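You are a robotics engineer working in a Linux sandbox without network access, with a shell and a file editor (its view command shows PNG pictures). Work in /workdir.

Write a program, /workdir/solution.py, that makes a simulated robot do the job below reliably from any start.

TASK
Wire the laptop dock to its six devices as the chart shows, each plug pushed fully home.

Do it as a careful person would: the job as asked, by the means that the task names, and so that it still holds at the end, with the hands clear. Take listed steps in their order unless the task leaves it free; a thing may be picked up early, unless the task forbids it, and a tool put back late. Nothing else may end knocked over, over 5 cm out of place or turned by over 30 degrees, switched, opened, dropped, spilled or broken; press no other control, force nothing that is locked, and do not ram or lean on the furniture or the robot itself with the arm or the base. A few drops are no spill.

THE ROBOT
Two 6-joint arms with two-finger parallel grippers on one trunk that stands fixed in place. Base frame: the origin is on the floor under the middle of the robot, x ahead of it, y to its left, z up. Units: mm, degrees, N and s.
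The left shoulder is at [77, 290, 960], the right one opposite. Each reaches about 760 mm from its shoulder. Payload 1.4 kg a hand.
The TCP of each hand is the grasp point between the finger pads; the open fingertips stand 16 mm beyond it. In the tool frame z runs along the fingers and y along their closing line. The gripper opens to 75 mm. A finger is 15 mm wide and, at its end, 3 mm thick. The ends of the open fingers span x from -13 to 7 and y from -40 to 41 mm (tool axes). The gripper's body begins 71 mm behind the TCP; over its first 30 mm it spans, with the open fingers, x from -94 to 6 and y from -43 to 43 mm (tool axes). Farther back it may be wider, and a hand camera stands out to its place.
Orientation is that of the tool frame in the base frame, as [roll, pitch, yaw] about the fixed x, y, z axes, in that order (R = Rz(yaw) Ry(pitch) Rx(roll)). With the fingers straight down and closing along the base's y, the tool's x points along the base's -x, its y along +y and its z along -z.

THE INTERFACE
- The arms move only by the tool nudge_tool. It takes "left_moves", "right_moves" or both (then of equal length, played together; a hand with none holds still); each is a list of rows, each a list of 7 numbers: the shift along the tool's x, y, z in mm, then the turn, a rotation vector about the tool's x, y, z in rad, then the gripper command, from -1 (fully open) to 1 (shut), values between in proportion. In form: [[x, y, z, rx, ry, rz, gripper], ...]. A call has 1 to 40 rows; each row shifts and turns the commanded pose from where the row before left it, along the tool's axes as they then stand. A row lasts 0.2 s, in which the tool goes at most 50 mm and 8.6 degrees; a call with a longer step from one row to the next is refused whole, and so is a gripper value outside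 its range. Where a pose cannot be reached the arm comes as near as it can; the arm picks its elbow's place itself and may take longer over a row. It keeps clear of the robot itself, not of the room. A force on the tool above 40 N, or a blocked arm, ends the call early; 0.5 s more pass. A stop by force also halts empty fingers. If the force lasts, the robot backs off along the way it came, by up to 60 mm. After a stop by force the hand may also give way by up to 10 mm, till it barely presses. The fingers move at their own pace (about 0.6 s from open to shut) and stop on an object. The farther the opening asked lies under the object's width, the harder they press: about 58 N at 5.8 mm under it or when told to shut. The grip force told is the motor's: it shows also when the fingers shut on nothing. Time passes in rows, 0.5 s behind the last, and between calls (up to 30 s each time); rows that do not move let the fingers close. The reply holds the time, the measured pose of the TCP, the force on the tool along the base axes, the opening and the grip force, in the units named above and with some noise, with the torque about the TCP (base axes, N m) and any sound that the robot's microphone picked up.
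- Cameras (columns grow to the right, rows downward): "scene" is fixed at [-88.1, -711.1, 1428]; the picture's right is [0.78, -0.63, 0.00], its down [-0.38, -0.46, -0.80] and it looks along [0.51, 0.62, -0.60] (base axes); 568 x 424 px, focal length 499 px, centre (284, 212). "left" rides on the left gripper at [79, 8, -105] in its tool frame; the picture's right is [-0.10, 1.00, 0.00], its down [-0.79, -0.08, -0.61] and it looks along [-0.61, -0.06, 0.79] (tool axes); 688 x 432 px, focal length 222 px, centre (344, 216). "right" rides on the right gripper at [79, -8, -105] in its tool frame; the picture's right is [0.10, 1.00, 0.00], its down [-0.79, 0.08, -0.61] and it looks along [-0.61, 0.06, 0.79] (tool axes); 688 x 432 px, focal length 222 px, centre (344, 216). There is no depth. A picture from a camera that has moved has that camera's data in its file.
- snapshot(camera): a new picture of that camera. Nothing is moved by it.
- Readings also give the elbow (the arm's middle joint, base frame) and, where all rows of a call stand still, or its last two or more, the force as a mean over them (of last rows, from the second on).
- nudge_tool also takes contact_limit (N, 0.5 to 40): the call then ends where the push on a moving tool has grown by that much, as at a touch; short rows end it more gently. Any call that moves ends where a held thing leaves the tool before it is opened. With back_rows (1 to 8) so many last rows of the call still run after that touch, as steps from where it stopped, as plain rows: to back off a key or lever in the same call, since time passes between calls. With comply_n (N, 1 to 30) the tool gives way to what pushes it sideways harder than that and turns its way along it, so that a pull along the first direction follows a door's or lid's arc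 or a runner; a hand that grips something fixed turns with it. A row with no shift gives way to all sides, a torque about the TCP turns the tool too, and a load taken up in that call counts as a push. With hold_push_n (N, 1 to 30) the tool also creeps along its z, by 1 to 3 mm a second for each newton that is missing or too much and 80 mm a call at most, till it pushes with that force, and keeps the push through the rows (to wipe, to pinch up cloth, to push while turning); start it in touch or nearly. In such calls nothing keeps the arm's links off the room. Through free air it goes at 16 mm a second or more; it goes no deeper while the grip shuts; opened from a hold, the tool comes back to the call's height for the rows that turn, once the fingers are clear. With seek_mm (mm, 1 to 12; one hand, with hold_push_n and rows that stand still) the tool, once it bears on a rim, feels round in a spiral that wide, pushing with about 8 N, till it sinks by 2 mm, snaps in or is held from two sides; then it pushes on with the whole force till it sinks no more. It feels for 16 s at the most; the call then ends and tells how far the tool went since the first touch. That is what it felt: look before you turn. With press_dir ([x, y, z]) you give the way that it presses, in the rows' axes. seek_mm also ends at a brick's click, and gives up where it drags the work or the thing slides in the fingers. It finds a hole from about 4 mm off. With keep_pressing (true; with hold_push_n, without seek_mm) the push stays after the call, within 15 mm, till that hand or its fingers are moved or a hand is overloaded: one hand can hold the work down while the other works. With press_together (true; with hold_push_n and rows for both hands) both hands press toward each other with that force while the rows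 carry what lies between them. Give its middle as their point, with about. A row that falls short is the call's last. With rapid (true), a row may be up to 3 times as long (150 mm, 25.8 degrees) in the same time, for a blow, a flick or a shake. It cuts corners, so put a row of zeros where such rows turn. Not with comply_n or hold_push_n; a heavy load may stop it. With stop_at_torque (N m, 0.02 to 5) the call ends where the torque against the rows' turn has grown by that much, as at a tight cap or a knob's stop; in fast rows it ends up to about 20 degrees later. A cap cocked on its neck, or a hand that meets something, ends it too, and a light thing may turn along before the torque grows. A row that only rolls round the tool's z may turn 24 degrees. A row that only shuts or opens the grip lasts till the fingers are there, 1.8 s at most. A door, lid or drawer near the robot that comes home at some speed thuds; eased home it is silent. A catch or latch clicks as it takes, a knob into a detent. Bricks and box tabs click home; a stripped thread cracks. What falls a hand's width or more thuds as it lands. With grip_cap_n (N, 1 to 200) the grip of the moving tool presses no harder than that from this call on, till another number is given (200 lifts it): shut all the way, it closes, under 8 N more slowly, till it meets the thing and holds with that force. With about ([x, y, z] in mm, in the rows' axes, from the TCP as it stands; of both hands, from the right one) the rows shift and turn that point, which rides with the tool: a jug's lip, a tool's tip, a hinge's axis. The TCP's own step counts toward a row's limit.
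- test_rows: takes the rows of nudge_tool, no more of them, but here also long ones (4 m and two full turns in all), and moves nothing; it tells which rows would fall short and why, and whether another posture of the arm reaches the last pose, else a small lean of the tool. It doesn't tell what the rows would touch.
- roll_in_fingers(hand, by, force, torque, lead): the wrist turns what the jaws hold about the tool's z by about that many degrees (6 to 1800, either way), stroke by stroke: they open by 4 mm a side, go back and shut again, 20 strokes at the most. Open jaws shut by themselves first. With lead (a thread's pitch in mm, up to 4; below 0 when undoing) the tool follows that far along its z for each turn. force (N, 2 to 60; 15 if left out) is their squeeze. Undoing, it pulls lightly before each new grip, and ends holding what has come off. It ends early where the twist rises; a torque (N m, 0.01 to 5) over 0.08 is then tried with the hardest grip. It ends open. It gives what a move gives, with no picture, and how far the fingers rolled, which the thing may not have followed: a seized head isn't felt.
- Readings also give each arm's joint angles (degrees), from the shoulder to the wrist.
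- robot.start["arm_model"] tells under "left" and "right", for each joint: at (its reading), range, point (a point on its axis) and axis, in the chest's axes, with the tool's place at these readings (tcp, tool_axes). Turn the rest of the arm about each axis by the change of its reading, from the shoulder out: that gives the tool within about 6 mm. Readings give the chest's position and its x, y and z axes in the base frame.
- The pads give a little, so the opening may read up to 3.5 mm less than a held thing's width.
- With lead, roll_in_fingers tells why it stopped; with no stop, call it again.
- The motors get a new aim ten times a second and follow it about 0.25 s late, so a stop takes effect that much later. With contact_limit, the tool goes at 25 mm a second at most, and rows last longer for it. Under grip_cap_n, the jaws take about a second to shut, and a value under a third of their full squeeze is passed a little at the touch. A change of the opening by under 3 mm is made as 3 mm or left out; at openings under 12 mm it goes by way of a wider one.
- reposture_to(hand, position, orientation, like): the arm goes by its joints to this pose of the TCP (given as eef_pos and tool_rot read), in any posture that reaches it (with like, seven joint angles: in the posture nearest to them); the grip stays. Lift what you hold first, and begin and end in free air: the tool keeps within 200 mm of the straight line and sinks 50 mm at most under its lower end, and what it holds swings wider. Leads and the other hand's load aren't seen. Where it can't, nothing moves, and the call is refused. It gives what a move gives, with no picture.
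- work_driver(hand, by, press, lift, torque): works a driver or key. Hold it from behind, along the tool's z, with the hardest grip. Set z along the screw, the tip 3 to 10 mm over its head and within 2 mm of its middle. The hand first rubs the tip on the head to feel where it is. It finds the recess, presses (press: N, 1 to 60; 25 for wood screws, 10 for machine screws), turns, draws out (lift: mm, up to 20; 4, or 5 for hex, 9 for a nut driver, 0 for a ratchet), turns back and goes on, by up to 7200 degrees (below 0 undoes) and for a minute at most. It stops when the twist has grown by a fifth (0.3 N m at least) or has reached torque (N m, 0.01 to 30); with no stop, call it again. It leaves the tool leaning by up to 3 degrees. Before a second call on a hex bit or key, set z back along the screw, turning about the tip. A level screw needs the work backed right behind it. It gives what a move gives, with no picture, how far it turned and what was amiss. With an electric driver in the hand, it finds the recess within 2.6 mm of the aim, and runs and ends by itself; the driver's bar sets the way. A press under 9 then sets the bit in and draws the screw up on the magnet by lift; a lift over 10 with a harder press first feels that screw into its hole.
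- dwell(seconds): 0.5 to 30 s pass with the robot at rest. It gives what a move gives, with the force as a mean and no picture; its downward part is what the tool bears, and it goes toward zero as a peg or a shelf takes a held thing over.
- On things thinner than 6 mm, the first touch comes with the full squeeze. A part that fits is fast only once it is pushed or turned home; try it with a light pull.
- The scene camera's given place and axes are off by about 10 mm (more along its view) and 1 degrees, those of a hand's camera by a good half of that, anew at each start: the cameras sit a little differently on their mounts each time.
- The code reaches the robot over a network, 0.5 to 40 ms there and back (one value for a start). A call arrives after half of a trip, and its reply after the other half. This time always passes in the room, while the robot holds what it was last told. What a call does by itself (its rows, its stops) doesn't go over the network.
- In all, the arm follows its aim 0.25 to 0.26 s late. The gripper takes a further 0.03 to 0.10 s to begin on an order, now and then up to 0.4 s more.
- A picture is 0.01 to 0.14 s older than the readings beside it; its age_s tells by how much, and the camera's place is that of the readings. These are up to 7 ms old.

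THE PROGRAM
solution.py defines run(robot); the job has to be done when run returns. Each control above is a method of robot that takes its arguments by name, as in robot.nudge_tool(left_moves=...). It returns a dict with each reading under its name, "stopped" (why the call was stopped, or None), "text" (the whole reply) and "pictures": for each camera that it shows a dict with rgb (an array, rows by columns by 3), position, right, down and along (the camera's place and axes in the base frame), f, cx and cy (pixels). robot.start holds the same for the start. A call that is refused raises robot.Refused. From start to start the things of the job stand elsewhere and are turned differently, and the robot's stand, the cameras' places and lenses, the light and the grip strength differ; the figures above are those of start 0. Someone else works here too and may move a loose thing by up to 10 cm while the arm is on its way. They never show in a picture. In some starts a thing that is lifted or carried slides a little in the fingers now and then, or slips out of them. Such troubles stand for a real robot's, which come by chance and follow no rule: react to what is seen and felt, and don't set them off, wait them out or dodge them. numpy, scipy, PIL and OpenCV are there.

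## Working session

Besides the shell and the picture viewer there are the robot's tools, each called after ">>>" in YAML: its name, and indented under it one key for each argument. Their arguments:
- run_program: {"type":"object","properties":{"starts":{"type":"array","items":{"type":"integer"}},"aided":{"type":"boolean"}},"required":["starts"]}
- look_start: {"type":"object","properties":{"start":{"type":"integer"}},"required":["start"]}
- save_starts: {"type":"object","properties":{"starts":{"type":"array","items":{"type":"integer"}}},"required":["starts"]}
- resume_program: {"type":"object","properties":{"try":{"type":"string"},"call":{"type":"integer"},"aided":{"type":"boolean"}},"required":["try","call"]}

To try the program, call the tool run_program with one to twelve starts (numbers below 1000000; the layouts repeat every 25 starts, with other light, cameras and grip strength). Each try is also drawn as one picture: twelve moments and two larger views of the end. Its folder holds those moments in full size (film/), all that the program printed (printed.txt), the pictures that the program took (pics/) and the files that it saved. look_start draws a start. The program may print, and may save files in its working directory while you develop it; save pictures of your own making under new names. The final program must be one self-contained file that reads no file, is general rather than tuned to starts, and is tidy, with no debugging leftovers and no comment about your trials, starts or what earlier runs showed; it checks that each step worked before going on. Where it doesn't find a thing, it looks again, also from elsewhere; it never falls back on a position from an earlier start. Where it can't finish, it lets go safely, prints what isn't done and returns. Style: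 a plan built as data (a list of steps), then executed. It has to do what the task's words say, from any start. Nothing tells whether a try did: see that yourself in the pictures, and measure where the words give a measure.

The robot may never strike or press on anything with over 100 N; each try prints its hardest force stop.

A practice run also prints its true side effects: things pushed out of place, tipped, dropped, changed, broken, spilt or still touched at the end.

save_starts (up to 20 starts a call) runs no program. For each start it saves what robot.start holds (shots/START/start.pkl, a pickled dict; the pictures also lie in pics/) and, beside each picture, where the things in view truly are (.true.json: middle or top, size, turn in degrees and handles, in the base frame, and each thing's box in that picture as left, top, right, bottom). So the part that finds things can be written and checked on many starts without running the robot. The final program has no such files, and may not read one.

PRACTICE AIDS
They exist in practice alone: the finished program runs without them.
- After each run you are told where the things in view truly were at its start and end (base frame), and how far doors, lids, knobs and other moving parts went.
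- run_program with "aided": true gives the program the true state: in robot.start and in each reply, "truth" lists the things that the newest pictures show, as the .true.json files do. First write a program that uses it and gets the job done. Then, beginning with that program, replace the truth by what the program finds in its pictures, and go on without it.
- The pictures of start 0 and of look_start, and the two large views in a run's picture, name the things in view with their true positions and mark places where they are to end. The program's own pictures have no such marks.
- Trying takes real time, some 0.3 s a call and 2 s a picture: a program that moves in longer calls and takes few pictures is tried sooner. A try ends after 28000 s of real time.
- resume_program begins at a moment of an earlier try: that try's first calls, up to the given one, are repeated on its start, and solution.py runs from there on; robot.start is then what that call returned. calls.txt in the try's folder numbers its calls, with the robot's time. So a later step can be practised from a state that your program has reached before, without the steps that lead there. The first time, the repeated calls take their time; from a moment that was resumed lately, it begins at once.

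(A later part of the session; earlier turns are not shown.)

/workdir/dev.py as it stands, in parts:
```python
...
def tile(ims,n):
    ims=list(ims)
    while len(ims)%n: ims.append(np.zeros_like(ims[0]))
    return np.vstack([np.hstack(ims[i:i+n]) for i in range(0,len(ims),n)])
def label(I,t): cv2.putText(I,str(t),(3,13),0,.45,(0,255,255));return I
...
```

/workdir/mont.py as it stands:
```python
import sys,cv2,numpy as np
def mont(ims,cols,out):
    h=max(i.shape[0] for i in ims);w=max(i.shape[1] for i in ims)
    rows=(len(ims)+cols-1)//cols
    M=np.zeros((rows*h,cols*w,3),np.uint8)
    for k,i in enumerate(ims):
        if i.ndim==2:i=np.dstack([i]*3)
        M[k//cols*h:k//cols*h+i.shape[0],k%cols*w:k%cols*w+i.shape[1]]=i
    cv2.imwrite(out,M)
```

```bash
cd /workdir && cat src/a_geometry.py src/b_wires.py
```

```text
"""Wires the laptop dock to its six devices.

Lengths are in mm and angles in degrees. Poses are 4 x 4 matrices in the board's frame: the origin lies on the
table under the middle of the dock's front, x points into the devices, y to the left and z up. A plug's frame has
its origin where the nose leaves the body, x along the nose and z up.
"""
from collections import Counter, namedtuple
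from contextlib import suppress
from functools import cache
from itertools import takewhile

import cv2
import numpy as np
from numpy.linalg import inv, norm
from scipy.optimize import lsq_linear
from scipy.spatial import ConvexHull
from scipy.spatial.transform import Rotation

# ---------------------------------------------------------------------------------------------- the things

Device = namedtuple("Device", "y width depth height colour")
DEVICES = {
    "power supply": Device(355.0, 68.0, 104.0, 54.0, (45, 45, 45)),
    "router": Device(272.0, 80.0, 83.0, 49.0, (225, 222, 208)),
    "backup drive": Device(184.8, 77.5, 110.0, 49.3, (52, 74, 140)),
    "dock": Device(0.0, 276.0, 114.5, 50.0, (82, 85, 88)),
    "card reader": Device(-185.0, 70.0, 70.0, 49.0, (175, 175, 172)),
    "screen": Device(-269.7, 83.0, 93.0, 49.0, (52, 54, 57)),
    "speaker": Device(-354.0, 70.0, 75.0, 56.0, (160, 45, 45)),
}
PLANK = np.array([(0, -402, 0), (130, 402, 16.4)])
SOLIDS = np.array([[(0, d.y - d.width / 2, 0), (d.depth, d.y + d.width / 2, d.height)] for d in DEVICES.values()]
                  + [PLANK, [(54, -103, 46), (98, 103, 59)], [(48, -352, 78), (70, -188, 190)]], float)
SOCKET_Z, BEZEL_X, BEZEL_SIZE = 29.5, -0.3, (26.7, 18.7)
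WOOD, TABLE, BEZEL = np.array([(75, 55, 30), (130, 130, 115), (108, 106, 98)], float)

# The wiring chart, with each lead's plug body (length, width, height), its corner radius, nose length, socket hole,
# and its tint: the logarithm of its colour over the table's.
Lead = namedtuple("Lead", "dock_y device body radius nose hole round tint")
LEADS = {
    "black": Lead(112.5, "power supply", (27.0, 10.5, 11.0), 3.75, 9.0, (6.4, 6.4), True, (-0.9, -0.9, -0.8)),
    "yellow": Lead(67.5, "router", (23.5, 13.3, 12.4), 2.5, 13.0, (13.1, 9.3), False, (0.4, 0.2, -0.9)),
    "blue": Lead(22.5, "backup drive", (24.2, 15.4, 8.8), 2.5, 9.7, (13.5, 5.9), False, (-0.75, -0.35, 0.4)),
    "white": Lead(-22.5, "card reader", (22.7, 12.3, 7.7), 2.5, 7.0, (10.0, 3.9), False, (0.55, 0.55, 0.6)),
    "red": Lead(-67.5, "screen", (26.7, 20.5, 10.6), 2.0, 9.3, (15.2, 5.8), False, (0.2, -0.85, -0.8)),
    "green": Lead(-112.5, "speaker", (23.0, 10.1, 9.6), 3.0, 12.5, (4.3, 4.3), True, (-0.77, 0.03, -0.5)),
}
CABLE, HANGING = 345, 110  # a cable's length, and how much of it hangs in the air behind a socket
LINK, LINKS = 8.0, 50  # a lead with its plugs as a chain
TABLE_DEPTH, TABLE_HALF_WIDTH = 228, 590
DARK = (-0.33, -0.33, -0.33)
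FINGERTIP = np.array([5.0, 0, 16])  # between the fingers' corners on the camera's side, in the tool's frame


def socket_y(colour, end):
    return LEADS[colour].dock_y if end == "dock" else DEVICES[end].y


def socket_pose(colour, end):
    """The pose of a plug that is fully home."""
    return pose(at=(BEZEL_X, socket_y(colour, end), SOCKET_Z))


# ---------------------------------------------------------------------------------------------- geometry

def pose(turn=None, at=(0, 0, 0)):
    T = np.eye(4)
    T[:3, 3] = at
    if turn is not None:
        T[:3, :3] = turn
    return T


def placed(at, heading=0.0, pitch=0.0, roll=0.0):
    return pose(Rotation.from_euler("xyz", (roll, pitch, heading), degrees=True).as_matrix(), at)


def heading_of(T):
    return np.degrees(np.arctan2(T[1, 0], T[0, 0]))


def wrap(angle):
    return (angle + 180) % 360 - 180


def twist(v):
    """The pose for a shift v[:3] and a rotation vector v[3:]."""
    return pose(cv2.Rodrigues(np.radians(np.asarray(v[3:], float)))[0], v[:3])


def untwist(T):
    return np.r_[T[:3, 3], Rotation.from_matrix(T[:3, :3]).as_rotvec(degrees=True)]


def carry(T, points):
    return np.asarray(points, float) @ T[:3, :3].T + T[:3, 3]


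def carry_many(T, twists, points):
    """The points as T @ twist(v) places them, for each v of the twists."""
    turns = Rotation.from_rotvec(twists[:, 3:], degrees=True).as_matrix()
    return carry(T, points @ turns.transpose(0, 2, 1) + twists[:, None, :3])


def shifted(T, by):
    return pose(at=by) @ T


def hand(at, heading=0.0, tilt=0.0, lean=0.0):
    """The tool with its fingers down, their near corner at this point, and its camera looking along the heading."""
    return placed(at, heading, -tilt) @ placed((0, 0, 0), roll=lean) @ pose(np.diag([-1.0, 1, -1])) @ pose(at=-FINGERTIP)


def spread(*sigmas):
    return np.diag(np.square(np.array(sigmas, float)))


def section(width, height, radius=0.0):
    """The 16 corners (y, z) of a rounded rectangle."""
    a = (np.arange(4)[:, None] + (0, 0.34, 0.66, 1)).ravel() * np.pi / 2
    corners = np.repeat([(1, 1), (-1, 1), (-1, -1), (1, -1)], 4, axis=0) * (width / 2 - radius, height / 2 - radius)
    return corners + radius * np.c_[np.cos(a), np.sin(a)]


def prism(x0, x1, corners):
    return np.vstack([np.c_[np.full(len(corners), x), corners] for x in (x0, x1)])


def grid(*axes):
    return np.stack(np.meshgrid(*axes, indexing="ij"), -1).reshape(-1, len(axes)).astype(float)


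def mesh(xs, ys):
    """A grid of places on the table. Such places are complex numbers x + iy."""
    return grid(xs, ys) @ (1, 1j)


def turn(heading):
    return np.exp(1j * np.radians(heading))


def flat_place(T):
    """A pose seen from above: its place and its direction."""
    return T[0, 3] + 1j * T[1, 3], turn(heading_of(T))


def resampled(line, count):
    along = np.r_[0, np.cumsum(abs(np.diff(line)))]
    return np.interp(np.linspace(0, along[-1], count), along, line)


# ---------------------------------------------------------------------------------------------- edge models

class Edges(namedtuple("Edges", "points tangents tones weights")):
    """Points on edges. Seen along its tangent, an edge has more of its tone on the left than on the right."""

    @staticmethod
    def line(a, b, tone, step, weight=1.0):
        a, b = np.array(a, float), np.array(b, float)
        n = max(1, round(norm(b - a) / step))
        points = a + (b - a) * ((np.arange(n) + 0.5) / n)[:, None]
        return Edges(points, np.tile((b - a) / norm(b - a), (n, 1)), np.tile(tone, (n, 1)), np.full(n, weight))

    @staticmethod
    def join(parts):
        return Edges(*map(np.concatenate, zip(*parts)))

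    def only(self, keep):
        return Edges(*(column[keep] for column in self))

    def carried(self, T):
        return self._replace(points=carry(T, self.points), tangents=self.tangents @ T[:3, :3].T)


def contrast(inner, outer):
    step = np.subtract(inner, outer)
    return step / norm(step)


def board_edges():
    """The edges of the plank, the devices and the sockets, and the normal of the face that each belongs to."""
    fronts = [Edges.line((0, PLANK[1, 1], 0), (0, PLANK[0, 1], 0), contrast(WOOD, TABLE), 6, 0.5)]
    tops = []
    for d in DEVICES.values():
        left, right, low, top = d.y + d.width / 2, d.y - d.width / 2, PLANK[1, 2], d.height
        lit, shaded = np.array(d.colour, float), np.array(d.colour) * 0.56
        rim = contrast(lit, (100, 95, 80))
        fronts += [Edges.line((0, left - 2, low), (0, right + 2, low), contrast(shaded, WOOD), 6),
                   Edges.line((0, right + 2, top), (0, left - 2, top), contrast(shaded, lit), 6, 0.3)]
        tops += [Edges.line((d.depth - 3, left, top), (3, left, top), rim, 6, 0.4),
                 Edges.line((3, right, top), (d.depth - 3, right, top), rim, 6, 0.4),
                 Edges.line((d.depth, right + 2, top), (d.depth, left - 2, top), rim, 6, 0.3)]
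    for colour, lead in LEADS.items():
        for end in ("dock", lead.device):
            centre, face = socket_pose(colour, end)[:3, 3], np.array(DEVICES[end].colour) * 0.56
            frames = [(lead.hole, lead.round, contrast((35, 35, 33), BEZEL), 2.5)]
            if norm(BEZEL - face) > 50:
                frames.append((BEZEL_SIZE, False, contrast(BEZEL, face), 3))
            for size, is_round, tone, step in frames:
                if is_round:
                    a = np.arange(20) * np.pi / 10
                    ring = np.c_[0 * a, np.cos(a), np.sin(a)] * size[0] / 2 + centre
                    sides = zip(ring[1::2], ring[::2])
                else:
                    ring = np.array([(0, 1, 1), (0, 1, -1), (0, -1, -1), (0, -1, 1)]) * (0, *size) / 2 + centre
                    sides = [(a + (b - a) / norm(b - a), b - (b - a) / norm(b - a))
                             for a, b in zip(ring, np.roll(ring, -1, 0))]
                fronts += [Edges.line(a, b, tone, step) for a, b in sides]
    fronts, tops = Edges.join(fronts), Edges.join(tops)
    return Edges.join([fronts, tops]), np.repeat([(-1, 0, 0), (0, 0, 1)], [len(fronts[0]), len(tops[0])], axis=0)


def board_patches():
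    """Points scattered over the board's faces and the table before it, with their colours."""
    rng = np.random.default_rng(0)
    faces = [(PLANK[0], (0, *PLANK[1, 1:]), 400, WOOD), ((-22, -420, 0), (-3, 420, 0), 300, TABLE)]
    for d in DEVICES.values():
        left, right = d.y + d.width / 2, d.y - d.width / 2
        faces += [((0, right, PLANK[1, 2]), (0, left, d.height), 1.2 * d.width, np.array(d.colour) * 0.56),
                  ((0, right, d.height), (50, left, d.height), 0.6 * d.width, d.colour)]
    points = np.vstack([rng.uniform(low, high, (int(n), 3)) for low, high, n, _ in faces])
    colours = np.vstack([np.tile(colour, (int(n), 1)) for _, _, n, colour in faces]).astype(float)
    sockets = [socket_y(colour, end) for colour, lead in LEADS.items() for end in ("dock", lead.device)]
    colours[(points[:, 0] == 0) & (abs(points[:, 1:2] - sockets).min(1) < BEZEL_SIZE[0] / 2)
            & (abs(points[:, 2] - SOCKET_Z) < BEZEL_SIZE[1] / 2)] = BEZEL
    return points, colours


def finger_edges(opening):
    """The outline that the fingers show to their own camera, in the tool's frame."""
    corners = np.array([(5.2, 20.8, -42.9), (5.2, 7.46, -11.05), (5.1, 2.65, 16.36), (4.6, 0, 16.0),
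                        (-8.0, -0.04, 15.26), (-37.5, 1.24, -19.0)]) + (0, opening / 2, 0)
    lines = []
    for chain in (corners, corners[::-1] * (1, -1, 1)):
        for a, b in zip(chain, chain[1:]):
            lines.append(Edges.line(a + 0.1 * (b - a), b + 0.1 * (a - b), DARK, 2))
    return Edges.join(lines)


def behind_solids(points, eye):
    rays = (eye - points) / norm(eye - points, axis=1)[:, None] + 1e-9
    a = (SOLIDS[:, 0] + 0.7 - points[:, None]) / rays[:, None]
    b = (SOLIDS[:, 1] - 0.7 - points[:, None]) / rays[:, None]
    enter, leave = np.minimum(a, b).max(2), np.maximum(a, b).min(2)
    return ((leave > enter) & (leave > 1)).any(1)


def hand_points(opening):
    """Points on the outside of the fingers, the gripper's body and the camera, in the tool's frame."""
    z = np.arange(16, -57, -4.0)
    thick = opening / 2 + np.interp(-z, (-16, 11, 43, 56), (2.6, 7.5, 21, 27))
    far = -8 - 0.87 * (16 - z)
    fingers = np.vstack([np.c_[np.full(len(z), 5.0), thick, z], np.c_[(5 + far) / 2, (thick + opening / 2 + 3) / 2, z],
                         np.c_[far, np.full(len(z), opening / 2 + 3), z]])
    body = grid(np.linspace(-94, 20, 9), (-48, -24, 0, 24, 48), (-66, -100, -135))
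    camera = carry(placed((79, 0, -105), pitch=-37.5), grid((-20, 0, 20), (-28, -10, 10, 28), (-28, -12, 4)))
    return np.vstack([fingers, fingers * (1, -1, 1), body, camera])


def room_round(points, seated):
    """How near the points come to the board, to the plugs seated in it or to the wall beside the table."""
    boxes = [socket_pose(colour, end)[:3, 3] + np.array([(-1.7, -0.5, -0.5), (0, 0.5, 0.5)]) * LEADS[colour].body
             for colour, end in seated]
    boxes, points = np.array([*SOLIDS, *boxes]), points[:, None]
    gaps = norm(np.maximum(np.maximum(boxes[:, 0] - points, points - boxes[:, 1]), 0), axis=2)
    return min(gaps.min(), TABLE_HALF_WIDTH + 15 - points[..., 1].max())


BOARD_EDGES, BOARD_FACES = board_edges()
PATCH_POINTS, PATCH_COLOURS = board_patches()




# ---------------------------------------------------------------------------------------------- the leads

Step = namedtuple("Step", "colour end")
BENDING, WAVES = 7e4, 0.15  # a cable's stiffness over its drag on the table, and the kink that it keeps, in radians


class Wire(namedtuple("Wire", "colour ends tied course under foreseen")):
    """A lead as it was seen, or as it is foreseen to lie (in one case or many). From its first plug to its last:
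    their sockets, whether they are in them, the joints of its course, and which of these lie under another lead."""

    def starting_at(self, end):
        if end == self.ends[0]:
            return self
        return self._replace(ends=self.ends[::-1], tied=self.tied[::-1], course=self.course[..., ::-1], under=self.under[::-1])

    def loose_ends(self):
        return [self.starting_at(end) for end, tied in zip(self.ends, self.tied) if not tied]

    @property
    def head(self):
        """The first plug's place and direction."""
        return self.course[..., 0], np.exp(1j * np.angle(self.course[..., 0] - self.course[..., 3]))

    @property
    def socket(self):
        return 1j * socket_y(self.colour, self.ends[0])

    def gaps(self, points):
        """How far the points lie from the lead; where it hangs in the air it needs more room."""
        length, width, _ = LEADS[self.colour].body
        along, course = LINK * np.arange(-1, LINKS + 2), self.course
        first, last = (np.interp(along, (length, length + LINK), (width / 2, 2.3))
                       + tied * np.interp(along, (HANGING - 30, HANGING + 30), (10, 0)) for tied in self.tied)
        noses = 2 * course[..., [0, -1]] - course[..., [1, -2]]
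        spine = np.concatenate([noses[..., :1], course, noses[..., 1:]], -1)
        return (abs(points[..., None] - spine[..., None, :]) - np.maximum(first, last[::-1])).min(-1)

    def crowds(self, colour, front, ahead, doubt=4):
        """From 0 to 1, how much the lead is in the way of fingers that take such a plug here."""
        length, width, _ = LEADS[colour].body
        axis = front[..., None] + ahead[..., None] * (LEADS[colour].nose, 0, -8, -16, -length, -length - 8)
        room = (self.gaps(axis) - (0, width / 2 - 3, width / 2, width / 2, width / 2, width / 2 - 2)).min(-1)
        return np.clip(0.5 + (5 - room) / (2 * doubt), 0, 1)

    def hindered_by(self, other):
        """How much another lead is in the way of taking the first plug to its socket: it lies on it or by it, or it
        would be caught in the bight behind it."""
        crossed = (other.gaps(self.course[..., 4:17]) < 4) & (self.under[4:17] | other.foreseen)
        barred = other.gaps(np.linspace(self.course[..., 0], self.socket - 45, 30, axis=-1)).min(-1) < 4
        crowded = other.crowds(self.colour, *self.head, 18 if self.foreseen or other.foreseen else 4)
        return np.maximum(crowded, 0.8 * (crossed.any(-1) & barred))

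    def drags(self, other):
        """Whether the last plug would be drawn through under another lead, and might take it along."""
        passed = abs(self.course - self.socket) > CABLE
        return ((other.gaps(self.course) < 4) & (self.under | other.foreseen) & passed).any(-1)

    def hinders(self, others):
        return sum(end.hindered_by(self) for other in others for end in other.loose_ends())

    def led(self, held, tracks):
        """The lead after its joints numbered held were led along each of the tracks (track, moment, joint).
        It is taken for a wavy, springy chain that rubs on the table."""
        count, fixed = LINKS + 1, slice(LINKS + 1 - 4 * self.tied[1], None)
        drag, moves = np.ones(count), np.zeros((len(tracks), count), complex)
        drag[held] = drag[fixed] = 1e4
        kinks = np.diff(np.eye(LINKS), axis=0)
        springs = np.pad(BENDING * kinks.T * np.r_[[30] * 3, np.ones(count - 8), [30] * 3] @ kinks, (2, 0))
        waves = np.r_[0, np.cumsum(np.clip(kinks @ np.unwrap(np.angle(np.diff(self.course))), -WAVES, WAVES))]
        courses = np.tile(self.course, (len(tracks), 1))
        for places in tracks.transpose(1, 0, 2):
            links = np.diff(courses)
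            moves[:, held], moves[:, fixed] = places - courses[:, held], (self.course - courses)[:, fixed]
            slopes = np.dstack([np.broadcast_to((1, 1j), (*courses.shape, 2)), 1j * np.tri(count, LINKS, -1) * links[:, None]])
            weighted = slopes.conj().transpose(0, 2, 1) * drag
            pull = (weighted @ moves[..., None]).real - springs[:, 2:] @ (np.unwrap(np.angle(links)) - waves)[..., None]
            step = np.linalg.solve((weighted @ slopes).real + springs, pull)[..., 0]
            courses = np.cumsum(np.c_[courses[:, 0] + step[:, :2] @ (1, 1j), links * np.exp(1j * step[:, 2:])], axis=1)
        return self._replace(course=courses, foreseen=True)

    def plugged(self, others, allowed=lambda stop: True):
        """The lead after its first plug was carried home, and the stop (x, y, heading) on the way. On a long way that
        is the one which lays the cable least in the way of other plugs."""
        front, ahead = self.head
        start, y = np.array([front.real, front.imag, np.angle(ahead, deg=True)]), self.socket.imag
        stops = [0.35 * start + 0.65 * np.array([-65, y, 0])]
        if (y - front.imag) * ahead.imag > 100:
            stops += filter(allowed, (np.r_[x, stops[0][1:]] for x in (-110, -135, -160, -185)))
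        routes = np.array([[start, stop, (-65, y, 0), (0, y, 0)] for stop in stops])
        counts = (abs(np.diff(routes, axis=1)).max((0, 2)) / 15).astype(int) + 1
        poses = np.hstack([np.linspace(routes[:, i], routes[:, i + 1], n + 1, axis=1)[:, 1:] for i, n in enumerate(counts)])
        tracks = (poses[..., :2] @ (1, 1j))[..., None] - turn(poses[..., 2:]) * abs(self.course[[0, 3]] - front)
        after = self.led([0, 3], tracks)._replace(tied=(True, self.tied[1]))
        costs = after.hinders(others) + 0.03 * np.arange(len(stops))
        best = np.argmin(costs + sum(end.hindered_by(other) for end in after.loose_ends() for other in others))
        return after._replace(course=after.course[best]), stops[best]


def best_order(steps, wires, delays):
    """The steps in the order in which the leads are least in each other's way, the given order breaking ties.
    delays: how much each step should be put off."""
    @cache
    def foreseen(colour, done):
        if not done:
            return wires[colour]
        return foreseen(colour, done[:-1]).starting_at(done[-1]).plugged([w for c, w in wires.items() if c != colour])[0]

    @cache
    def cost(step, done, colour, its_done):
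        wire = foreseen(step.colour, done).starting_at(step.end)
        if colour != step.colour:
            return wire.hindered_by(foreseen(colour, its_done)) + 0.5 * wire.drags(foreseen(colour, its_done))
        front, ahead = wire.head
        doubling_back = 0 if wire.tied[1] else ((front - wire.socket) / ahead).real
        return (max(0, doubling_back - 120) / 120) ** 2

    @cache
    def best_from(state):
        done, options = dict(state), []
        left = [step for step in steps if step.end not in done[step.colour]]
        for step in left:
            own = done[step.colour]
            later, order = best_from(tuple({**done, step.colour: own + (step.end,)}.items()))
            now = sum(cost(step, own, *other) for other in state) + len(left) * (delays[step] + 0.002 * steps.index(step))
            options.append((now + later, [step] + order))
        return min(options, default=(0, []))

    return best_from(tuple((colour, ()) for colour in wires))[1]
```

```bash
cd /workdir && cat src/b_view.py; cat e19.py; cat sq.sh; cat u8.py; ./sq.sh 030 3 | head -60
```

```text
# ---------------------------------------------------------------------------------------------- pictures

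Fit = namedtuple("Fit", "twist cov share count")


def search(score, cov, tries=200, rounds=8, seed=0):
    """The twist with the best score under a prior of this covariance (cross-entropy method)."""
    rng = np.random.default_rng(seed)
    mean, root, info = np.zeros(6), np.linalg.cholesky(cov), inv(cov)
    for _ in range(rounds):
        twists = mean + rng.standard_normal((tries, 6)) @ root.T
        twists[0] = mean
        scores = score(twists)
        best = twists[np.argsort(0.002 * ((twists @ info) * twists).sum(1) - scores)[:tries // 8]]
        root = np.linalg.cholesky(0.9 * (best - mean).T @ (best - mean) / len(best) + 0.15 * root @ root.T)
        mean = best.mean(0)
    return mean, scores.max()


def hues(colours):
    root = np.sqrt(colours)
    return np.stack([root.mean(-1), 1.5 * (root[..., 0] - root[..., 1]), 1.5 * (root[..., 2] - root[..., 1])], -1)


class View:
    """A picture of a hand's camera. mount is the camera in the tool's frame, camera the same in the board's."""

    def __init__(self, picture, mount, opening):
        self.image = cv2.GaussianBlur(np.asarray(picture["rgb"], np.float32), (0, 0), 0.6)
        self.image *= 120 / np.percentile(self.image[::4, ::4, 1], 70)
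        self.f, self.centre = picture["f"], np.array([picture["cx"], picture["cy"]]) - 0.5
        self.mount, self.opening, self.camera, self.located = mount, opening, None, False
        self.hidden = np.ones(self.image.shape[:2], np.uint8)
        self.hidden[3:-3, 3:-3] = 0
        self.hide(inv(mount), grid((7, -94), (-45, 45), (-67, -110)))
        finger = np.array([(6, -0.7, 17.5), (-9, -0.7, 17), (6, 4, 17.5), (-9, 4, 17), (-72, 0, -55), (-72, 20, -55),
                           (7, -0.7, -55), (7, 27, -55), (6, 30, -66)]) + (0, opening / 2, 0)
        for side in (1, -1):
            self.hide(inv(mount), finger * (1, side, 1))

    def pixels(self, points):
        return points[..., :2] / np.maximum(points[..., 2:], 1) * self.f + self.centre

    def hide(self, T, corners):
        hull = cv2.convexHull(np.rint(self.pixels(carry(T, corners))).astype(np.int32))
        cv2.fillConvexPoly(self.hidden, hull, 1)

    def free(self, pixels):
        x, y = np.moveaxis(np.clip(pixels + 0.5, 0, np.array(self.hidden.shape[::-1]) - 1).astype(int), -1, 0)
        return self.hidden[y, x] == 0

    def sample(self, pixels, image=None):
        flat = pixels.reshape(-1, pixels.shape[-2], 2).astype(np.float32)
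        values = cv2.remap(self.image if image is None else image, flat[..., 0], flat[..., 1], cv2.INTER_LINEAR,
                           borderMode=cv2.BORDER_REPLICATE)
        return values.reshape(*pixels.shape[:-1], -1)

    def project(self, T, edges):
        """The edges' pixels, their directions there and the normals that point away from their tone."""
        at = self.pixels(carry(T, edges.points))
        along = self.pixels(carry(T, edges.points + 0.2 * edges.tangents)) - at
        along /= norm(along, axis=1)[:, None] + 1e-9
        return at, along, along[:, ::-1] * (-1, 1)

    def measure(self, T, edges, reach):
        """For each edge point: its normal, where along it the picture has that edge, and how clearly."""
        at, along, normal = self.project(T, edges)
        steps = np.arange(-reach - 1, reach + 1.01, 0.5)
        across = at[:, None] + normal[:, None] * steps[:, None]
        profile = sum(self.sample(across + k * along[:, None]) for k in (-1, 0, 1)) / 3
        slope, steps = ((profile[:, :-2] - profile[:, 2:]) * edges.tones[:, None]).sum(2), steps[1:-1]
        inner = slope[:, 1:-1]
        peaks = (inner >= slope[:, 2:]) & (inner > slope[:, :-2]) & (inner > 0)
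        scores = peaks * np.sqrt(abs(inner)) * np.exp(-(steps[1:-1] / reach) ** 2)
        rows, best = np.arange(len(at)), scores.argmax(1) + 1
        a, b, c = (slope[rows, best + k] for k in (-1, 0, 1))
        found = scores.max(1) > 0
        offset = found * (steps[best] + 0.25 * (a - c) / np.minimum(a - 2 * b + c, -1e-6))
        return normal, (normal * at).sum(1) + offset, found * np.clip((b - 2) / 8, 0, 1)

    def fit(self, T, edges, cov, start=np.zeros(6), reaches=(3, 2, 1.5)):
        """The twist that lays edges, given in the frame T (in the camera's), on those of the picture."""
        v, info = np.array(start, float), inv(cov)
        for reach in reaches:
            normal, target, clear = self.measure(T @ twist(v), edges, reach)
            for _ in range(4):
                trials = v + 0.01 * np.eye(7, 6, -1)
                misses = (self.pixels(carry_many(T, trials, edges.points)) * normal).sum(2) - target
                miss, slopes = misses[0], (misses[1:] - misses[0]) / 0.01
                weighted = slopes * (2 * clear * edges.weights / (1 + (miss / (0.3 * reach)) ** 2) ** 2)
                cov = inv(weighted @ slopes.T + info)
                v -= cov @ (weighted @ miss + info @ v)
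        hits = edges.weights * (clear > 0.2) * (abs(miss) < 0.8)
        return Fit(v, cov, hits.sum() / edges.weights.sum(), hits.sum())

    def search_outline(self, T, edges, cov, **effort):
        """A coarse twist for an outline of one tone."""
        normal = self.project(T, edges)[2]
        image = cv2.GaussianBlur(self.image @ np.float32(edges.tones[0]), (0, 0), 1.0)

        def score(twists):
            at = self.pixels(carry_many(T, twists, edges.points))
            return np.tanh((self.sample(at - 2 * normal, image) - self.sample(at + 2 * normal, image)) / 25).mean((1, 2))
        return search(score, cov, **effort)

    def search_board(self, to_camera, cov, blur, **effort):
        """A coarse twist of the board about the camera, from the colours of its faces."""
        points = carry(to_camera, PATCH_POINTS)
        seen = ((points[:, 2] > 30) & (abs(self.pixels(points) - self.centre) < 1.15 * self.centre).all(1)
                & ~behind_solids(PATCH_POINTS, inv(to_camera)[:3, 3]))
        if seen.sum() < 150:
            return np.zeros(6), 0.0
        keep = np.flatnonzero(seen)[::1 + seen.sum() // 600]
        points, wanted = points[keep], hues(PATCH_COLOURS[keep])
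        image = hues(cv2.GaussianBlur(self.image, (0, 0), blur)).astype(np.float32)

        def score(twists):
            at = self.pixels(carry_many(pose(), twists, points))
            free = self.free(at)[..., None]
            count = free.sum(1, keepdims=True) + 1e-6
            a, b = ((c - (c * free).sum(1, keepdims=True) / count) * free for c in (self.sample(at, image), wanted))
            likeness = (a * b).sum((1, 2)) / np.sqrt((a * a).sum((1, 2)) * (b * b).sum((1, 2)) + 1e-6)
            return likeness * np.minimum(1, count.ravel() / (0.4 * len(points)))
        return search(score, cov, **effort)

    def fit_board(self, to_camera, cov, start=np.zeros(6), reaches=(3, 2, 1.5)):
        """The exact twist of the board about the camera."""
        now = twist(start) @ to_camera
        eye, points = inv(now)[:3, 3], carry(now, BOARD_EDGES.points)
        facing = ((eye - BOARD_EDGES.points) * BOARD_FACES).sum(1) / norm(points, axis=1)
        seen = ((points[:, 2] > 30) & (facing > 0.12) & self.free(self.pixels(points))
                & ~behind_solids(BOARD_EDGES.points, eye))
        if seen.sum() < 60:
            return Fit(start, cov, 0.0, 0.0)
        size = np.clip(self.f / norm(points, axis=1) * np.sqrt(abs(facing)), 0, 1)
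        edges = BOARD_EDGES._replace(weights=BOARD_EDGES.weights * size).only(seen).carried(to_camera)
        return self.fit(pose(), edges, cov, start, reaches)

    def plug_outline(self, T, colour, rear=False):
        """The visible outline of a plug's body, or of its rear alone, at the pose T (in the camera's frame)."""
        lead = LEADS[colour]
        length, tint = lead.body[0], np.array(lead.tint)
        tone = contrast(tint, 0.85 * tint.mean() * (np.ptp(tint) > 0.3))
        corners = prism(-length, -length * rear, section(*lead.body[1:], lead.radius))
        ring = corners[cv2.convexHull(self.pixels(carry(T, corners)).astype(np.float32), returnPoints=False)[::-1, 0]]
        edges = Edges.join([Edges.line(a, b, tone, 1.2, min(1.0, norm(b - a) / 1.2))
                            for a, b in zip(ring, np.roll(ring, -1, 0))])
        at = self.pixels(carry(T, edges.points))
        boot = cv2.convexHull(self.pixels(carry(T, prism(-length - 25, -length, section(7, 7, 3.5)))).astype(np.float32))
        off_boot = np.array([cv2.pointPolygonTest(boot, (float(x), float(y)), True) < -1.5 for x, y in at])
        return edges.only(off_boot & (self.free(at) | rear))

    def fit_plug(self, T, colour, cov, rear=False):
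        """The twist of a plug that is expected at the pose T, within this covariance."""
        fit = Fit(np.zeros(6), cov, 0.0, 0.0)
        for count in range(3):
            edges = self.plug_outline(T @ twist(fit.twist), colour, rear)
            if len(edges.points) < 4:
                return fit._replace(share=0.0)
            if count:
                fit = self.fit(T, edges, cov, fit.twist)
            else:
                fit = fit._replace(twist=self.search_outline(T, edges, cov, tries=400, rounds=12)[0])
        return fit


class TableMap:
    """The table before the board as seen from above, a pixel a millimetre: where each lead's colour shows."""

    XS, YS = -np.arange(TABLE_DEPTH), np.arange(-TABLE_HALF_WIDTH, TABLE_HALF_WIDTH)

    def __init__(self, views, seated):
        points, shape = grid(self.XS, self.YS, [6]), (len(self.XS), len(self.YS))
        total, weights = np.zeros((*shape, 3)), np.full(shape, 1e-9)
        for view in views:
            seen = carry(inv(view.camera), points).reshape(*shape, 3)
            pixels = view.pixels(seen)
            free = (view.free(pixels) & (seen[..., 2] > 20)).astype(np.uint8)
            if free.sum() < 2000:
                continue
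            weight = np.minimum(cv2.distanceTransform(free, cv2.DIST_L2, 3) / 15, 1) * (250 / norm(seen, axis=2)) ** 12
            total = total + self.tints(np.log(view.sample(pixels) + 8), free) * weight[..., None]
            weights = weights + weight
        tints, self.unseen = total / weights[..., None], np.float32(weights < 1e-6)
        self.shows = {colour: self.likeness(tints, np.array(lead.tint)) for colour, lead in LEADS.items()}
        self.shows["black"][:4] = self.shows["yellow"][:4] = 0
        for step in seated:
            self.shows["black"][:42, abs(self.YS - socket_y(*step)) < 25] *= 0.4  # the shadow of its plug
        coloured = cv2.dilate(np.max([self.shows[c] for c in LEADS if c != "black"], axis=0), np.ones((5, 5)))
        self.shows["black"] *= 1 - coloured * np.clip(2 + 2 * tints.mean(-1), 0, 1)
        self.leads = {colour: cv2.morphologyEx(shows, cv2.MORPH_TOPHAT, np.ones((15, 15))) if colour == "black" else shows
                      for colour, shows in self.shows.items()}  # without the broad shadows

    def tints(self, image, free):
        """A logarithmic picture less the bare table with its soft shadows and the board's shadow."""
        along = abs(self.YS) < PLANK[1, 1]
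        clear = along & free[:26].all(0)
        if clear.sum() > 100:
            image[:25, along] -= np.median(image[:25, clear] - image[25, clear], axis=1, keepdims=True)
        small, free = (cv2.resize(a, None, fx=0.5, fy=0.5, interpolation=cv2.INTER_AREA) for a in (image, np.float32(free)))
        table = np.median(small[free > 0], axis=0)
        for (wide, deep), leeway in (((30, 14), 0.5), ((14, 6), 0.3), ((9, 3), 0.2), ((6, 2), 0.15)):
            odd = cv2.dilate(norm(small - table, axis=2), np.ones((3, 3)))
            bare = (free / (1 + (odd / leeway) ** 4))[..., None]
            sums = cv2.GaussianBlur(np.dstack([small * bare, bare]), (0, 0), wide, sigmaY=deep)
            table = (sums[..., :3] + 0.02 * table) / (sums[..., 3:] + 0.02)
        return image - cv2.resize(table, image.shape[1::-1])

    @staticmethod
    def likeness(tints, tint):
        light = tints.mean(-1)
        chroma, wanted = tints - light[..., None], tint - tint.mean()
        strength = norm(chroma, axis=-1) + 1e-6
        if norm(wanted) > 0.2:
            amount = chroma @ wanted / (wanted @ wanted)
            match = np.minimum((amount * norm(wanted) / strength - 0.65) / 0.2, (tints.max(-1) + 0.55) / 0.3)
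        elif tint.mean() > 0:
            amount, match = light / tint.mean(), 2.5 - strength / 0.16
        else:
            amount, match = tints.max(-1) / tint.max(), 3.5 - strength / 0.16
        return (np.clip((amount - 0.2) / 0.45, 0, 1) * np.clip(match, 0, 1)).astype(np.float32)

    def at(self, image, points, beyond=0.0):
        rows, columns = (np.float32(a).reshape(-1, points.shape[-1]) for a in (-points.real, points.imag - self.YS[0]))
        return cv2.remap(image, columns, rows, cv2.INTER_LINEAR, borderValue=beyond).reshape(points.shape)

    def others(self, colour):
        return np.max([shows for c, shows in self.leads.items() if c != colour], axis=0)

    def may_show(self, colour, chance):
        """Where a lead shows, or by this chance lies under another or out of sight."""
        return np.max([self.leads[colour], chance * self.unseen, chance * self.others(colour)], axis=0)

    def covered(self, colour, course):
        """Which joints of a lead's course lie under another lead."""
        nearby = course[:, None] + np.gradient(course)[:, None] * np.linspace(-1.2, 1.2, 13)
        return (self.at(self.others(colour) - self.leads[colour], nearby) > 0.25).any(1)

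    def best_plug(self, colour, middles, headings, odds=0.0):
        """The likeliest pose of a plug near one of these places and headings, and its score."""
        lead, shows = LEADS[colour], self.shows[colour]
        length, width, height = lead.body
        across = np.linspace(-1, 1, 5)
        zones = [(mesh(np.linspace(1 - length, -1, 9), across * (width / 2 - 1)), 1.0),
                 (mesh(np.linspace(-length, 0, 9), (-width / 2 - 3.5, width / 2 + 3.5)), -0.6),
                 (mesh(-length - np.linspace(4, 12, 4), (-7.5, 7.5)), -0.25),
                 (mesh(np.linspace(2.5, 5, 2), across * (width / 2 - 1)), -0.3)]
        # The cable crosses each line behind the plug somewhere, and no line before it.
        lines = np.r_[-length - np.array([3, 9, 16, 24]), lead.nose + np.array([4, 10, 17, 25])]
        probes = np.concatenate([mesh(lines, np.linspace(-7.5, 7.5, 7))] + [zone for zone, _ in zones]) + length / 2
        weights = np.concatenate([np.full(len(zone), weight / len(zone)) for zone, weight in zones])
        # Nor does it go on round a bend, under another lead or out of sight.
        arcs = length / 2 + np.array([[5], [11], [18], [26]]) * turn(np.linspace(-80, 80, 41))
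        may_show, found = self.may_show(colour, 0.6), []
        for middle, heading, bonus in np.broadcast(middles, headings, odds):
            for shifts, swings in ((np.arange(-8, 9, 2), np.arange(-36, 37, 12)), (np.arange(-2, 2.1, 0.7), np.arange(-10, 11, 2))):
                x, y, swing = grid(shifts, shifts, swings).T
                values = self.at(shows, (middle + x + 1j * y)[:, None] + turn(heading + swing)[:, None] * probes)
                scores = values[:, 56:] @ weights + values[:, :56].reshape(-1, 8, 7).max(2) @ np.repeat([0.1, -0.14], 4)
                best = scores.argmax()
                middle, heading = middle + x[best] + 1j * y[best], heading + swing[best]
            ahead = middle + turn(heading) * arcs
            score = scores[best] - 0.5 * self.at(may_show, np.minimum(ahead.real, -1) + 1j * ahead.imag, 0.5).max(1).min()
            front = middle + turn(heading) * length / 2
            found.append((score + bonus, score, placed((front.real, front.imag, height / 2), heading)))
        return max(found, key=lambda entry: entry[0])[1:]

    def clearest_plug(self, colour, apart_from=np.inf):
        mass, peaks = cv2.GaussianBlur(self.shows[colour], (0, 0), LEADS[colour].body[1] / 2.5), []
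        for _ in range(12):
            row, column = np.unravel_index(mass.argmax(), mass.shape)
            cv2.circle(mass, (int(column), int(row)), 18, 0, -1)
            peaks.append([-row + 1j * self.YS[column]])
        return self.best_plug(colour, peaks, np.arange(0, 360, 72), -2.0 * (abs(np.array(peaks) - apart_from) < 40))

    def trace(self, colour, plug):
        """The likeliest way of the cable from a plug on, and a little beyond its end (beam search)."""
        field, bends = cv2.GaussianBlur(np.sqrt(self.may_show(colour, 0.12)), (0, 0), 1.5), np.arange(-30, 31, 5)
        front, ahead = flat_place(plug)
        paths = front + ahead * (np.array([[-1j], [0], [1j]]) - LEADS[colour].body[0])
        headings, scores = np.full(3, heading_of(plug) + 180), np.zeros(3)
        for length in np.arange(0, CABLE + 28, LINK):
            trust = np.interp(length, (20, HANGING), (0.15, 1)) if plug[2, 3] > 20 else 1  # in the air it shows out of place
            headings = headings[:, None] + bends
            links = LINK * turn(headings)
            tips = paths[:, -1:] + links
            scores = (scores[:, None] + trust * (self.at(field, tips, 0.35) + self.at(field, tips - links / 2, 0.35))
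                      - 0.001 * bends ** 2 - ((tips.real > 0) & (abs(tips.imag) < PLANK[1, 1]))).ravel()
            tips, headings, order = tips.ravel(), headings.ravel(), np.argsort(-scores)
            cells = np.round(tips / 3) + 1000 * np.round(headings / 15)
            keep = order[np.sort(np.unique(cells[order], return_index=True)[1])[:1500]]
            paths, headings, scores = np.c_[paths[keep // len(bends)], tips[keep]], headings[keep], scores[keep]
        return paths[0]

    def find_lead(self, colour, seated):
        """A lead's course from one plug's front to the other's, and these two plugs, each with its score."""
        length = LEADS[colour].body[0]
        plugs = [(np.inf, socket_pose(colour, end)) for end in seated] or [self.clearest_plug(colour)]
        path = self.trace(colour, plugs[0][1])
        if len(plugs) < 2:
            tail = np.arange(-8, 0)
            traced = self.best_plug(colour, path[tail], np.angle(path[tail - 1] - path[tail - 4], deg=True), -0.01 * (tail + 3) ** 2)
            clearest = self.clearest_plug(colour, apart_from=flat_place(plugs[0][1])[0])
            if clearest[0] > max(0.7, traced[0] + 0.2):
                plugs, path = [clearest] + plugs, self.trace(colour, clearest[1])
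            else:
                plugs.append(traced)
        (front, _), (far, beyond) = (flat_place(plug) for _, plug in plugs)
        boot = far - (length + (30 if plugs[1][0] == np.inf else 6)) * beyond
        return resampled(np.r_[front, path[:15 + abs(path[15:] - boot).argmin()], boot, far], LINKS + 1), plugs

def experiment(robot):
    job = restore('026_start3', 858); job.tries.clear()
    for arm in job.arms: arm.read(robot.start)
    for k in range(3):
        plan = job.plan()
        if not plan: break
        try: job.do(plan[0])
        except Stuck as e: note('stuck', e); job.recover(*plan[0])
#!/bin/bash
# sq.sh RUN START [from] [to] : very compact log
python3 sl.py runs/$1_start$2/log.txt | sed -E 's/ o\([^)]*\)/o/g; s/ H\([^)]*\) MISS/ M/g; s/ H\(([0-9.]+)[^)]*\)/ H\1/g; s/ \.[0-9][0-9]//g; s/ d\([^,]*,[^,]*,([^)]*)\)/ d\1/g; s/ P0\([^)]*\)/p/g; s/\/[0-9]+ / /g; s/ h[0-9]+//g' | cut -c1-${5:-330} | sed -n "${3:-1},${4:-99}p"
from dev import *
import sys,os
# raw pictures of a run: RUN "start:n,n start:n" k  (pics are numbered otherwise than calls: matched by time)
run=int(sys.argv[1]);k=float(sys.argv[3]) if len(sys.argv)>3 else .58;ims=[]
for part in sys.argv[2].split():
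    st,ns=part.split(':');D=f'runs/{run:03d}_start{st}/'
    calls=[l.split() for l in open(D+'calls.txt') if l[0].isdigit()];snaps=[int(c[0]) for c in calls if c[-1]=='snapshot']
    F=[f for f in sorted(glob.glob(D+'pics/*.png'),key=lambda f:int(os.path.basename(f).split('_')[0])) if not os.path.basename(f).startswith('000')]
    for n in map(int,ns.split(',')):
        i=next(i for i,s in enumerate(snaps) if s>=n);I=cv2.imread(F[i])[::-1,::-1]
        if k>.9: I=I[60:340,150:550]
        ims.append(label(cv2.resize(I,None,fx=k,fy=k,interpolation=cv2.INTER_AREA),'%s:%d %s'%(st,snaps[i],os.path.basename(F[i])[-9:-4])))
cv2.imwrite('v/a.png',tile(ims,3))
 S4 PLAN yel>d
[872 1407s] yellow dock: @(-116,32,-64) R sc1.3 hi0.0 d0.2 s-2.40 <stuck the yellow plug lay on its side> S4
[898 1444s] yellow dock: @(-107,34,-60) R sc1.3 hi0.0 d0. s-2.10 <stuck the yellow plug lay on its side> S4
[926 1481s] yellow dock: @(-101,35,-60) R sc1.3 hi0.0 d0.1 s-2.40 <stuck the yellow plug lay on its side>
[940 1502s] end
```

```bash
cd /workdir && ls runs/030_start3 runs/030_start3/pics | head -60; grep -v hover runs/030_start3/log.txt | cut -c1-200 | head -40; sed -n 1,200p runs/030_start3/calls.txt | tail -85 | cut -c1-100 | head -50
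```

```text
runs/030_start3:
calls.txt
film
film.png
log.pkl
log.txt
pics
printed.txt
solution.py
state_872.pkl
state_898.pkl
state_926.pkl

runs/030_start3/pics:
1000_right.json
1000_right.png
922_left.json
922_left.png
925_left.json
925_left.png
928_left.json
928_left.png
933_right.json
933_right.png
936_right.json
936_right.png
939_right.json
939_right.png
941_right.json
941_right.png
943_right.json
943_right.png
951_right.json
951_right.png
955_right.json
955_right.png
960_left.json
960_left.png
963_left.json
963_left.png
968_right.json
968_right.png
970_right.json
970_right.png
972_right.json
972_right.png
980_right.json
980_right.png
983_right.json
983_right.png
988_left.json
988_left.png
991_left.json
991_left.png
996_right.json
996_right.png
998_right.json
998_right.png
[872 1407s] survey ['0.90', '0.90', '0.89', '0.87']
[872 1407s] plan yel>d
[872 1407s] === STEP yellow dock
[872 1407s] connect yellow dock (-116.1 32.5 6.2 | r0.0 p0.0 y-64.0) right (-21.5 0.0 -6.2 | r0.0 p-30.0 y0.0) 1.35 0.00
[875 1412s] sight yellow (-115.7 34.2 6.1 | r-0.1 p-0.2 y-60.2) share 0.56/39 d [-1.3  1.1 -0.1 -0.1 -0.2  3.8] board 0.93/130 [-0.3 -0.4  0.6  0.1 -0.  -0.1] open 33.0 
[877 1415s] sight yellow (-115.9 33.2 6.1 | r0.0 p-0.4 y-59.4) share 0.48/34 d [ 0.8 -0.7  0.   0.1 -0.2  0.8] board 0.86/113 [ 0.1  0.2  0.5  0.1 -0.1  0.1] open 26.0 
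[878 1417s] down [0.3 0.4 0.2] [0.6 1.1 4. ]
[879 1417s] sight yellow (-115.6 33.0 6.2 | r0.1 p-1.0 y-59.8) share 0.54/38 d [ 0.3  0.1  0.1  0.  -0.7 -0.4] board 0.86/103 [-0.1  0.3  0.9  0.  -0.1  0.1] open 26.3 
[880 1418s] shut -2.40
[883 1426s] stuck the yellow plug lay on its side
[898 1444s] survey ['0.90', '0.87', '0.91', '0.89']
[898 1444s] plan yel>d
[898 1444s] === STEP yellow dock
[898 1444s] connect yellow dock (-107.3 33.9 6.2 | r0.0 p0.0 y-60.0) right (-21.5 0.0 -6.2 | r0.0 p-30.0 y0.0) 1.33 0.00
[903 1451s] sight yellow (-108.2 34.8 6.1 | r0.1 p0.0 y-59.2) share 0.52/37 d [-1.2 -0.4 -0.1  0.1  0.   0.8] board 0.88/131 [-0.  -0.8 -0.6  0.1  0.1 -0.2] open 33.8 
[905 1454s] sight yellow (-108.3 34.1 6.1 | r0.2 p-0.4 y-58.5) share 0.54/38 d [ 0.6 -0.4  0.   0.1 -0.5  0.7] board 0.87/112 [ 0.1 -0.2 -0.4  0.   0.1 -0. ] open 26.8 
[906 1456s] down [0.1 0.1 0. ] [-0.4  0.9  3.9]
[907 1456s] sight yellow (-108.0 33.4 6.2 | r0.2 p-0.5 y-59.1) share 0.53/37 d [ 0.7 -0.   0.1  0.  -0.1 -0.6] board 0.86/101 [ 0.2 -0.2 -0.2  0.   0.  -0. ] open 26.8 
[908 1457s] shut -2.10
[911 1464s] stuck the yellow plug lay on its side
[926 1481s] survey ['0.90', '0.86', '0.90', '0.89']
[926 1481s] plan yel>d
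[926 1481s] === STEP yellow dock
[926 1481s] connect yellow dock (-101.3 35.2 6.2 | r0.0 p0.0 y-60.0) right (-21.5 0.0 -6.2 | r0.0 p-30.0 y0.0) 1.30 0.00
[931 1489s] sight yellow (-102.8 34.9 5.9 | r0.2 p-0.2 y-60.7) share 0.64/45 d [-0.5 -1.5 -0.3  0.2 -0.2 -0.7] board 0.89/131 [-0.  -0.7 -0.4  0.   0.1 -0.2] open 33.5 
[933 1491s] sight yellow (-102.5 34.2 6.2 | r0.3 p-0.3 y-60.8) share 0.53/37 d [ 0.8 -0.   0.3  0.1 -0.1 -0.1] board 0.86/111 [-0.1 -0.  -0.1  0.  -0.  -0. ] open 26.5 
[934 1493s] down [-0.7  3.7  0.1] [-1.4 -0.9  2.5]
[935 1493s] sight yellow (-102.5 34.0 6.1 | r0.4 p-0.9 y-61.9) share 0.59/41 d [ 0.1 -0.1 -0.1  0.1 -0.6 -1.1] board 0.86/100 [ 0.1 -0.1  0.5  0.1 -0.1  0. ] open 26.5 
[936 1494s] shut -2.40
[939 1501s] stuck the yellow plug lay on its side
[940 1502s] end
116 182.9 s nudge_tool
117 185.0 s nudge_tool
118 187.5 s nudge_tool
119 189.8 s nudge_tool
120 192.2 s nudge_tool
121 192.9 s nudge_tool
122 193.8 s nudge_tool
123 195.2 s nudge_tool
124 195.2 s snapshot
125 196.9 s nudge_tool
126 196.9 s snapshot
127 199.3 s nudge_tool
128 199.3 s snapshot
129 201.2 s nudge_tool
130 203.1 s nudge_tool
131 203.1 s snapshot
132 205.5 s nudge_tool
133 205.5 s snapshot
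134 211.0 s nudge_tool
135 211.0 s snapshot
136 213.6 s nudge_tool
137 215.7 s nudge_tool
138 215.7 s snapshot
139 217.6 s nudge_tool
140 217.6 s snapshot
141 218.6 s nudge_tool
142 219.5 s nudge_tool
143 224.3 s nudge_tool
144 227.3 s nudge_tool
145 229.4 s nudge_tool
146 229.4 s snapshot
147 232.2 s nudge_tool
148 234.5 s nudge_tool
149 236.2 s nudge_tool
150 236.2 s snapshot
151 238.8 s nudge_tool
152 240.6 s nudge_tool
153 242.5 s nudge_tool
154 244.6 s nudge_tool
155 246.9 s nudge_tool
156 249.2 s nudge_tool
157 249.9 s nudge_tool
158 250.8 s nudge_tool
159 252.1 s nudge_tool
160 252.1 s snapshot
161 254.1 s nudge_tool
162 254.1 s snapshot
163 256.7 s nudge_tool
164 256.7 s snapshot
165 258.8 s nudge_tool
```

```bash
cd /workdir && python3 -c "
from dev import *
ims=[]
for n in (939,941,943,968,970,972,996,998,1000):
    I=cv2.imread('runs/030_start3/pics/%d_right.png'%n)[::-1,::-1]
    ims.append(label(cv2.resize(I[90:290,230:470],None,fx=1.5,fy=1.5,interpolation=cv2.INTER_CUBIC),str(n)))
cv2.imwrite('v/a.png',tile(ims,3))
"; ls runs/030_start3/film
```

```text
00_0s.png
01_45s.png
02_89s.png
03_145s.png
04_229s.png
05_359s.png
06_497s.png
07_685s.png
08_850s.png
09_1048s.png
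10_1226s.png
11_1502s.png
```

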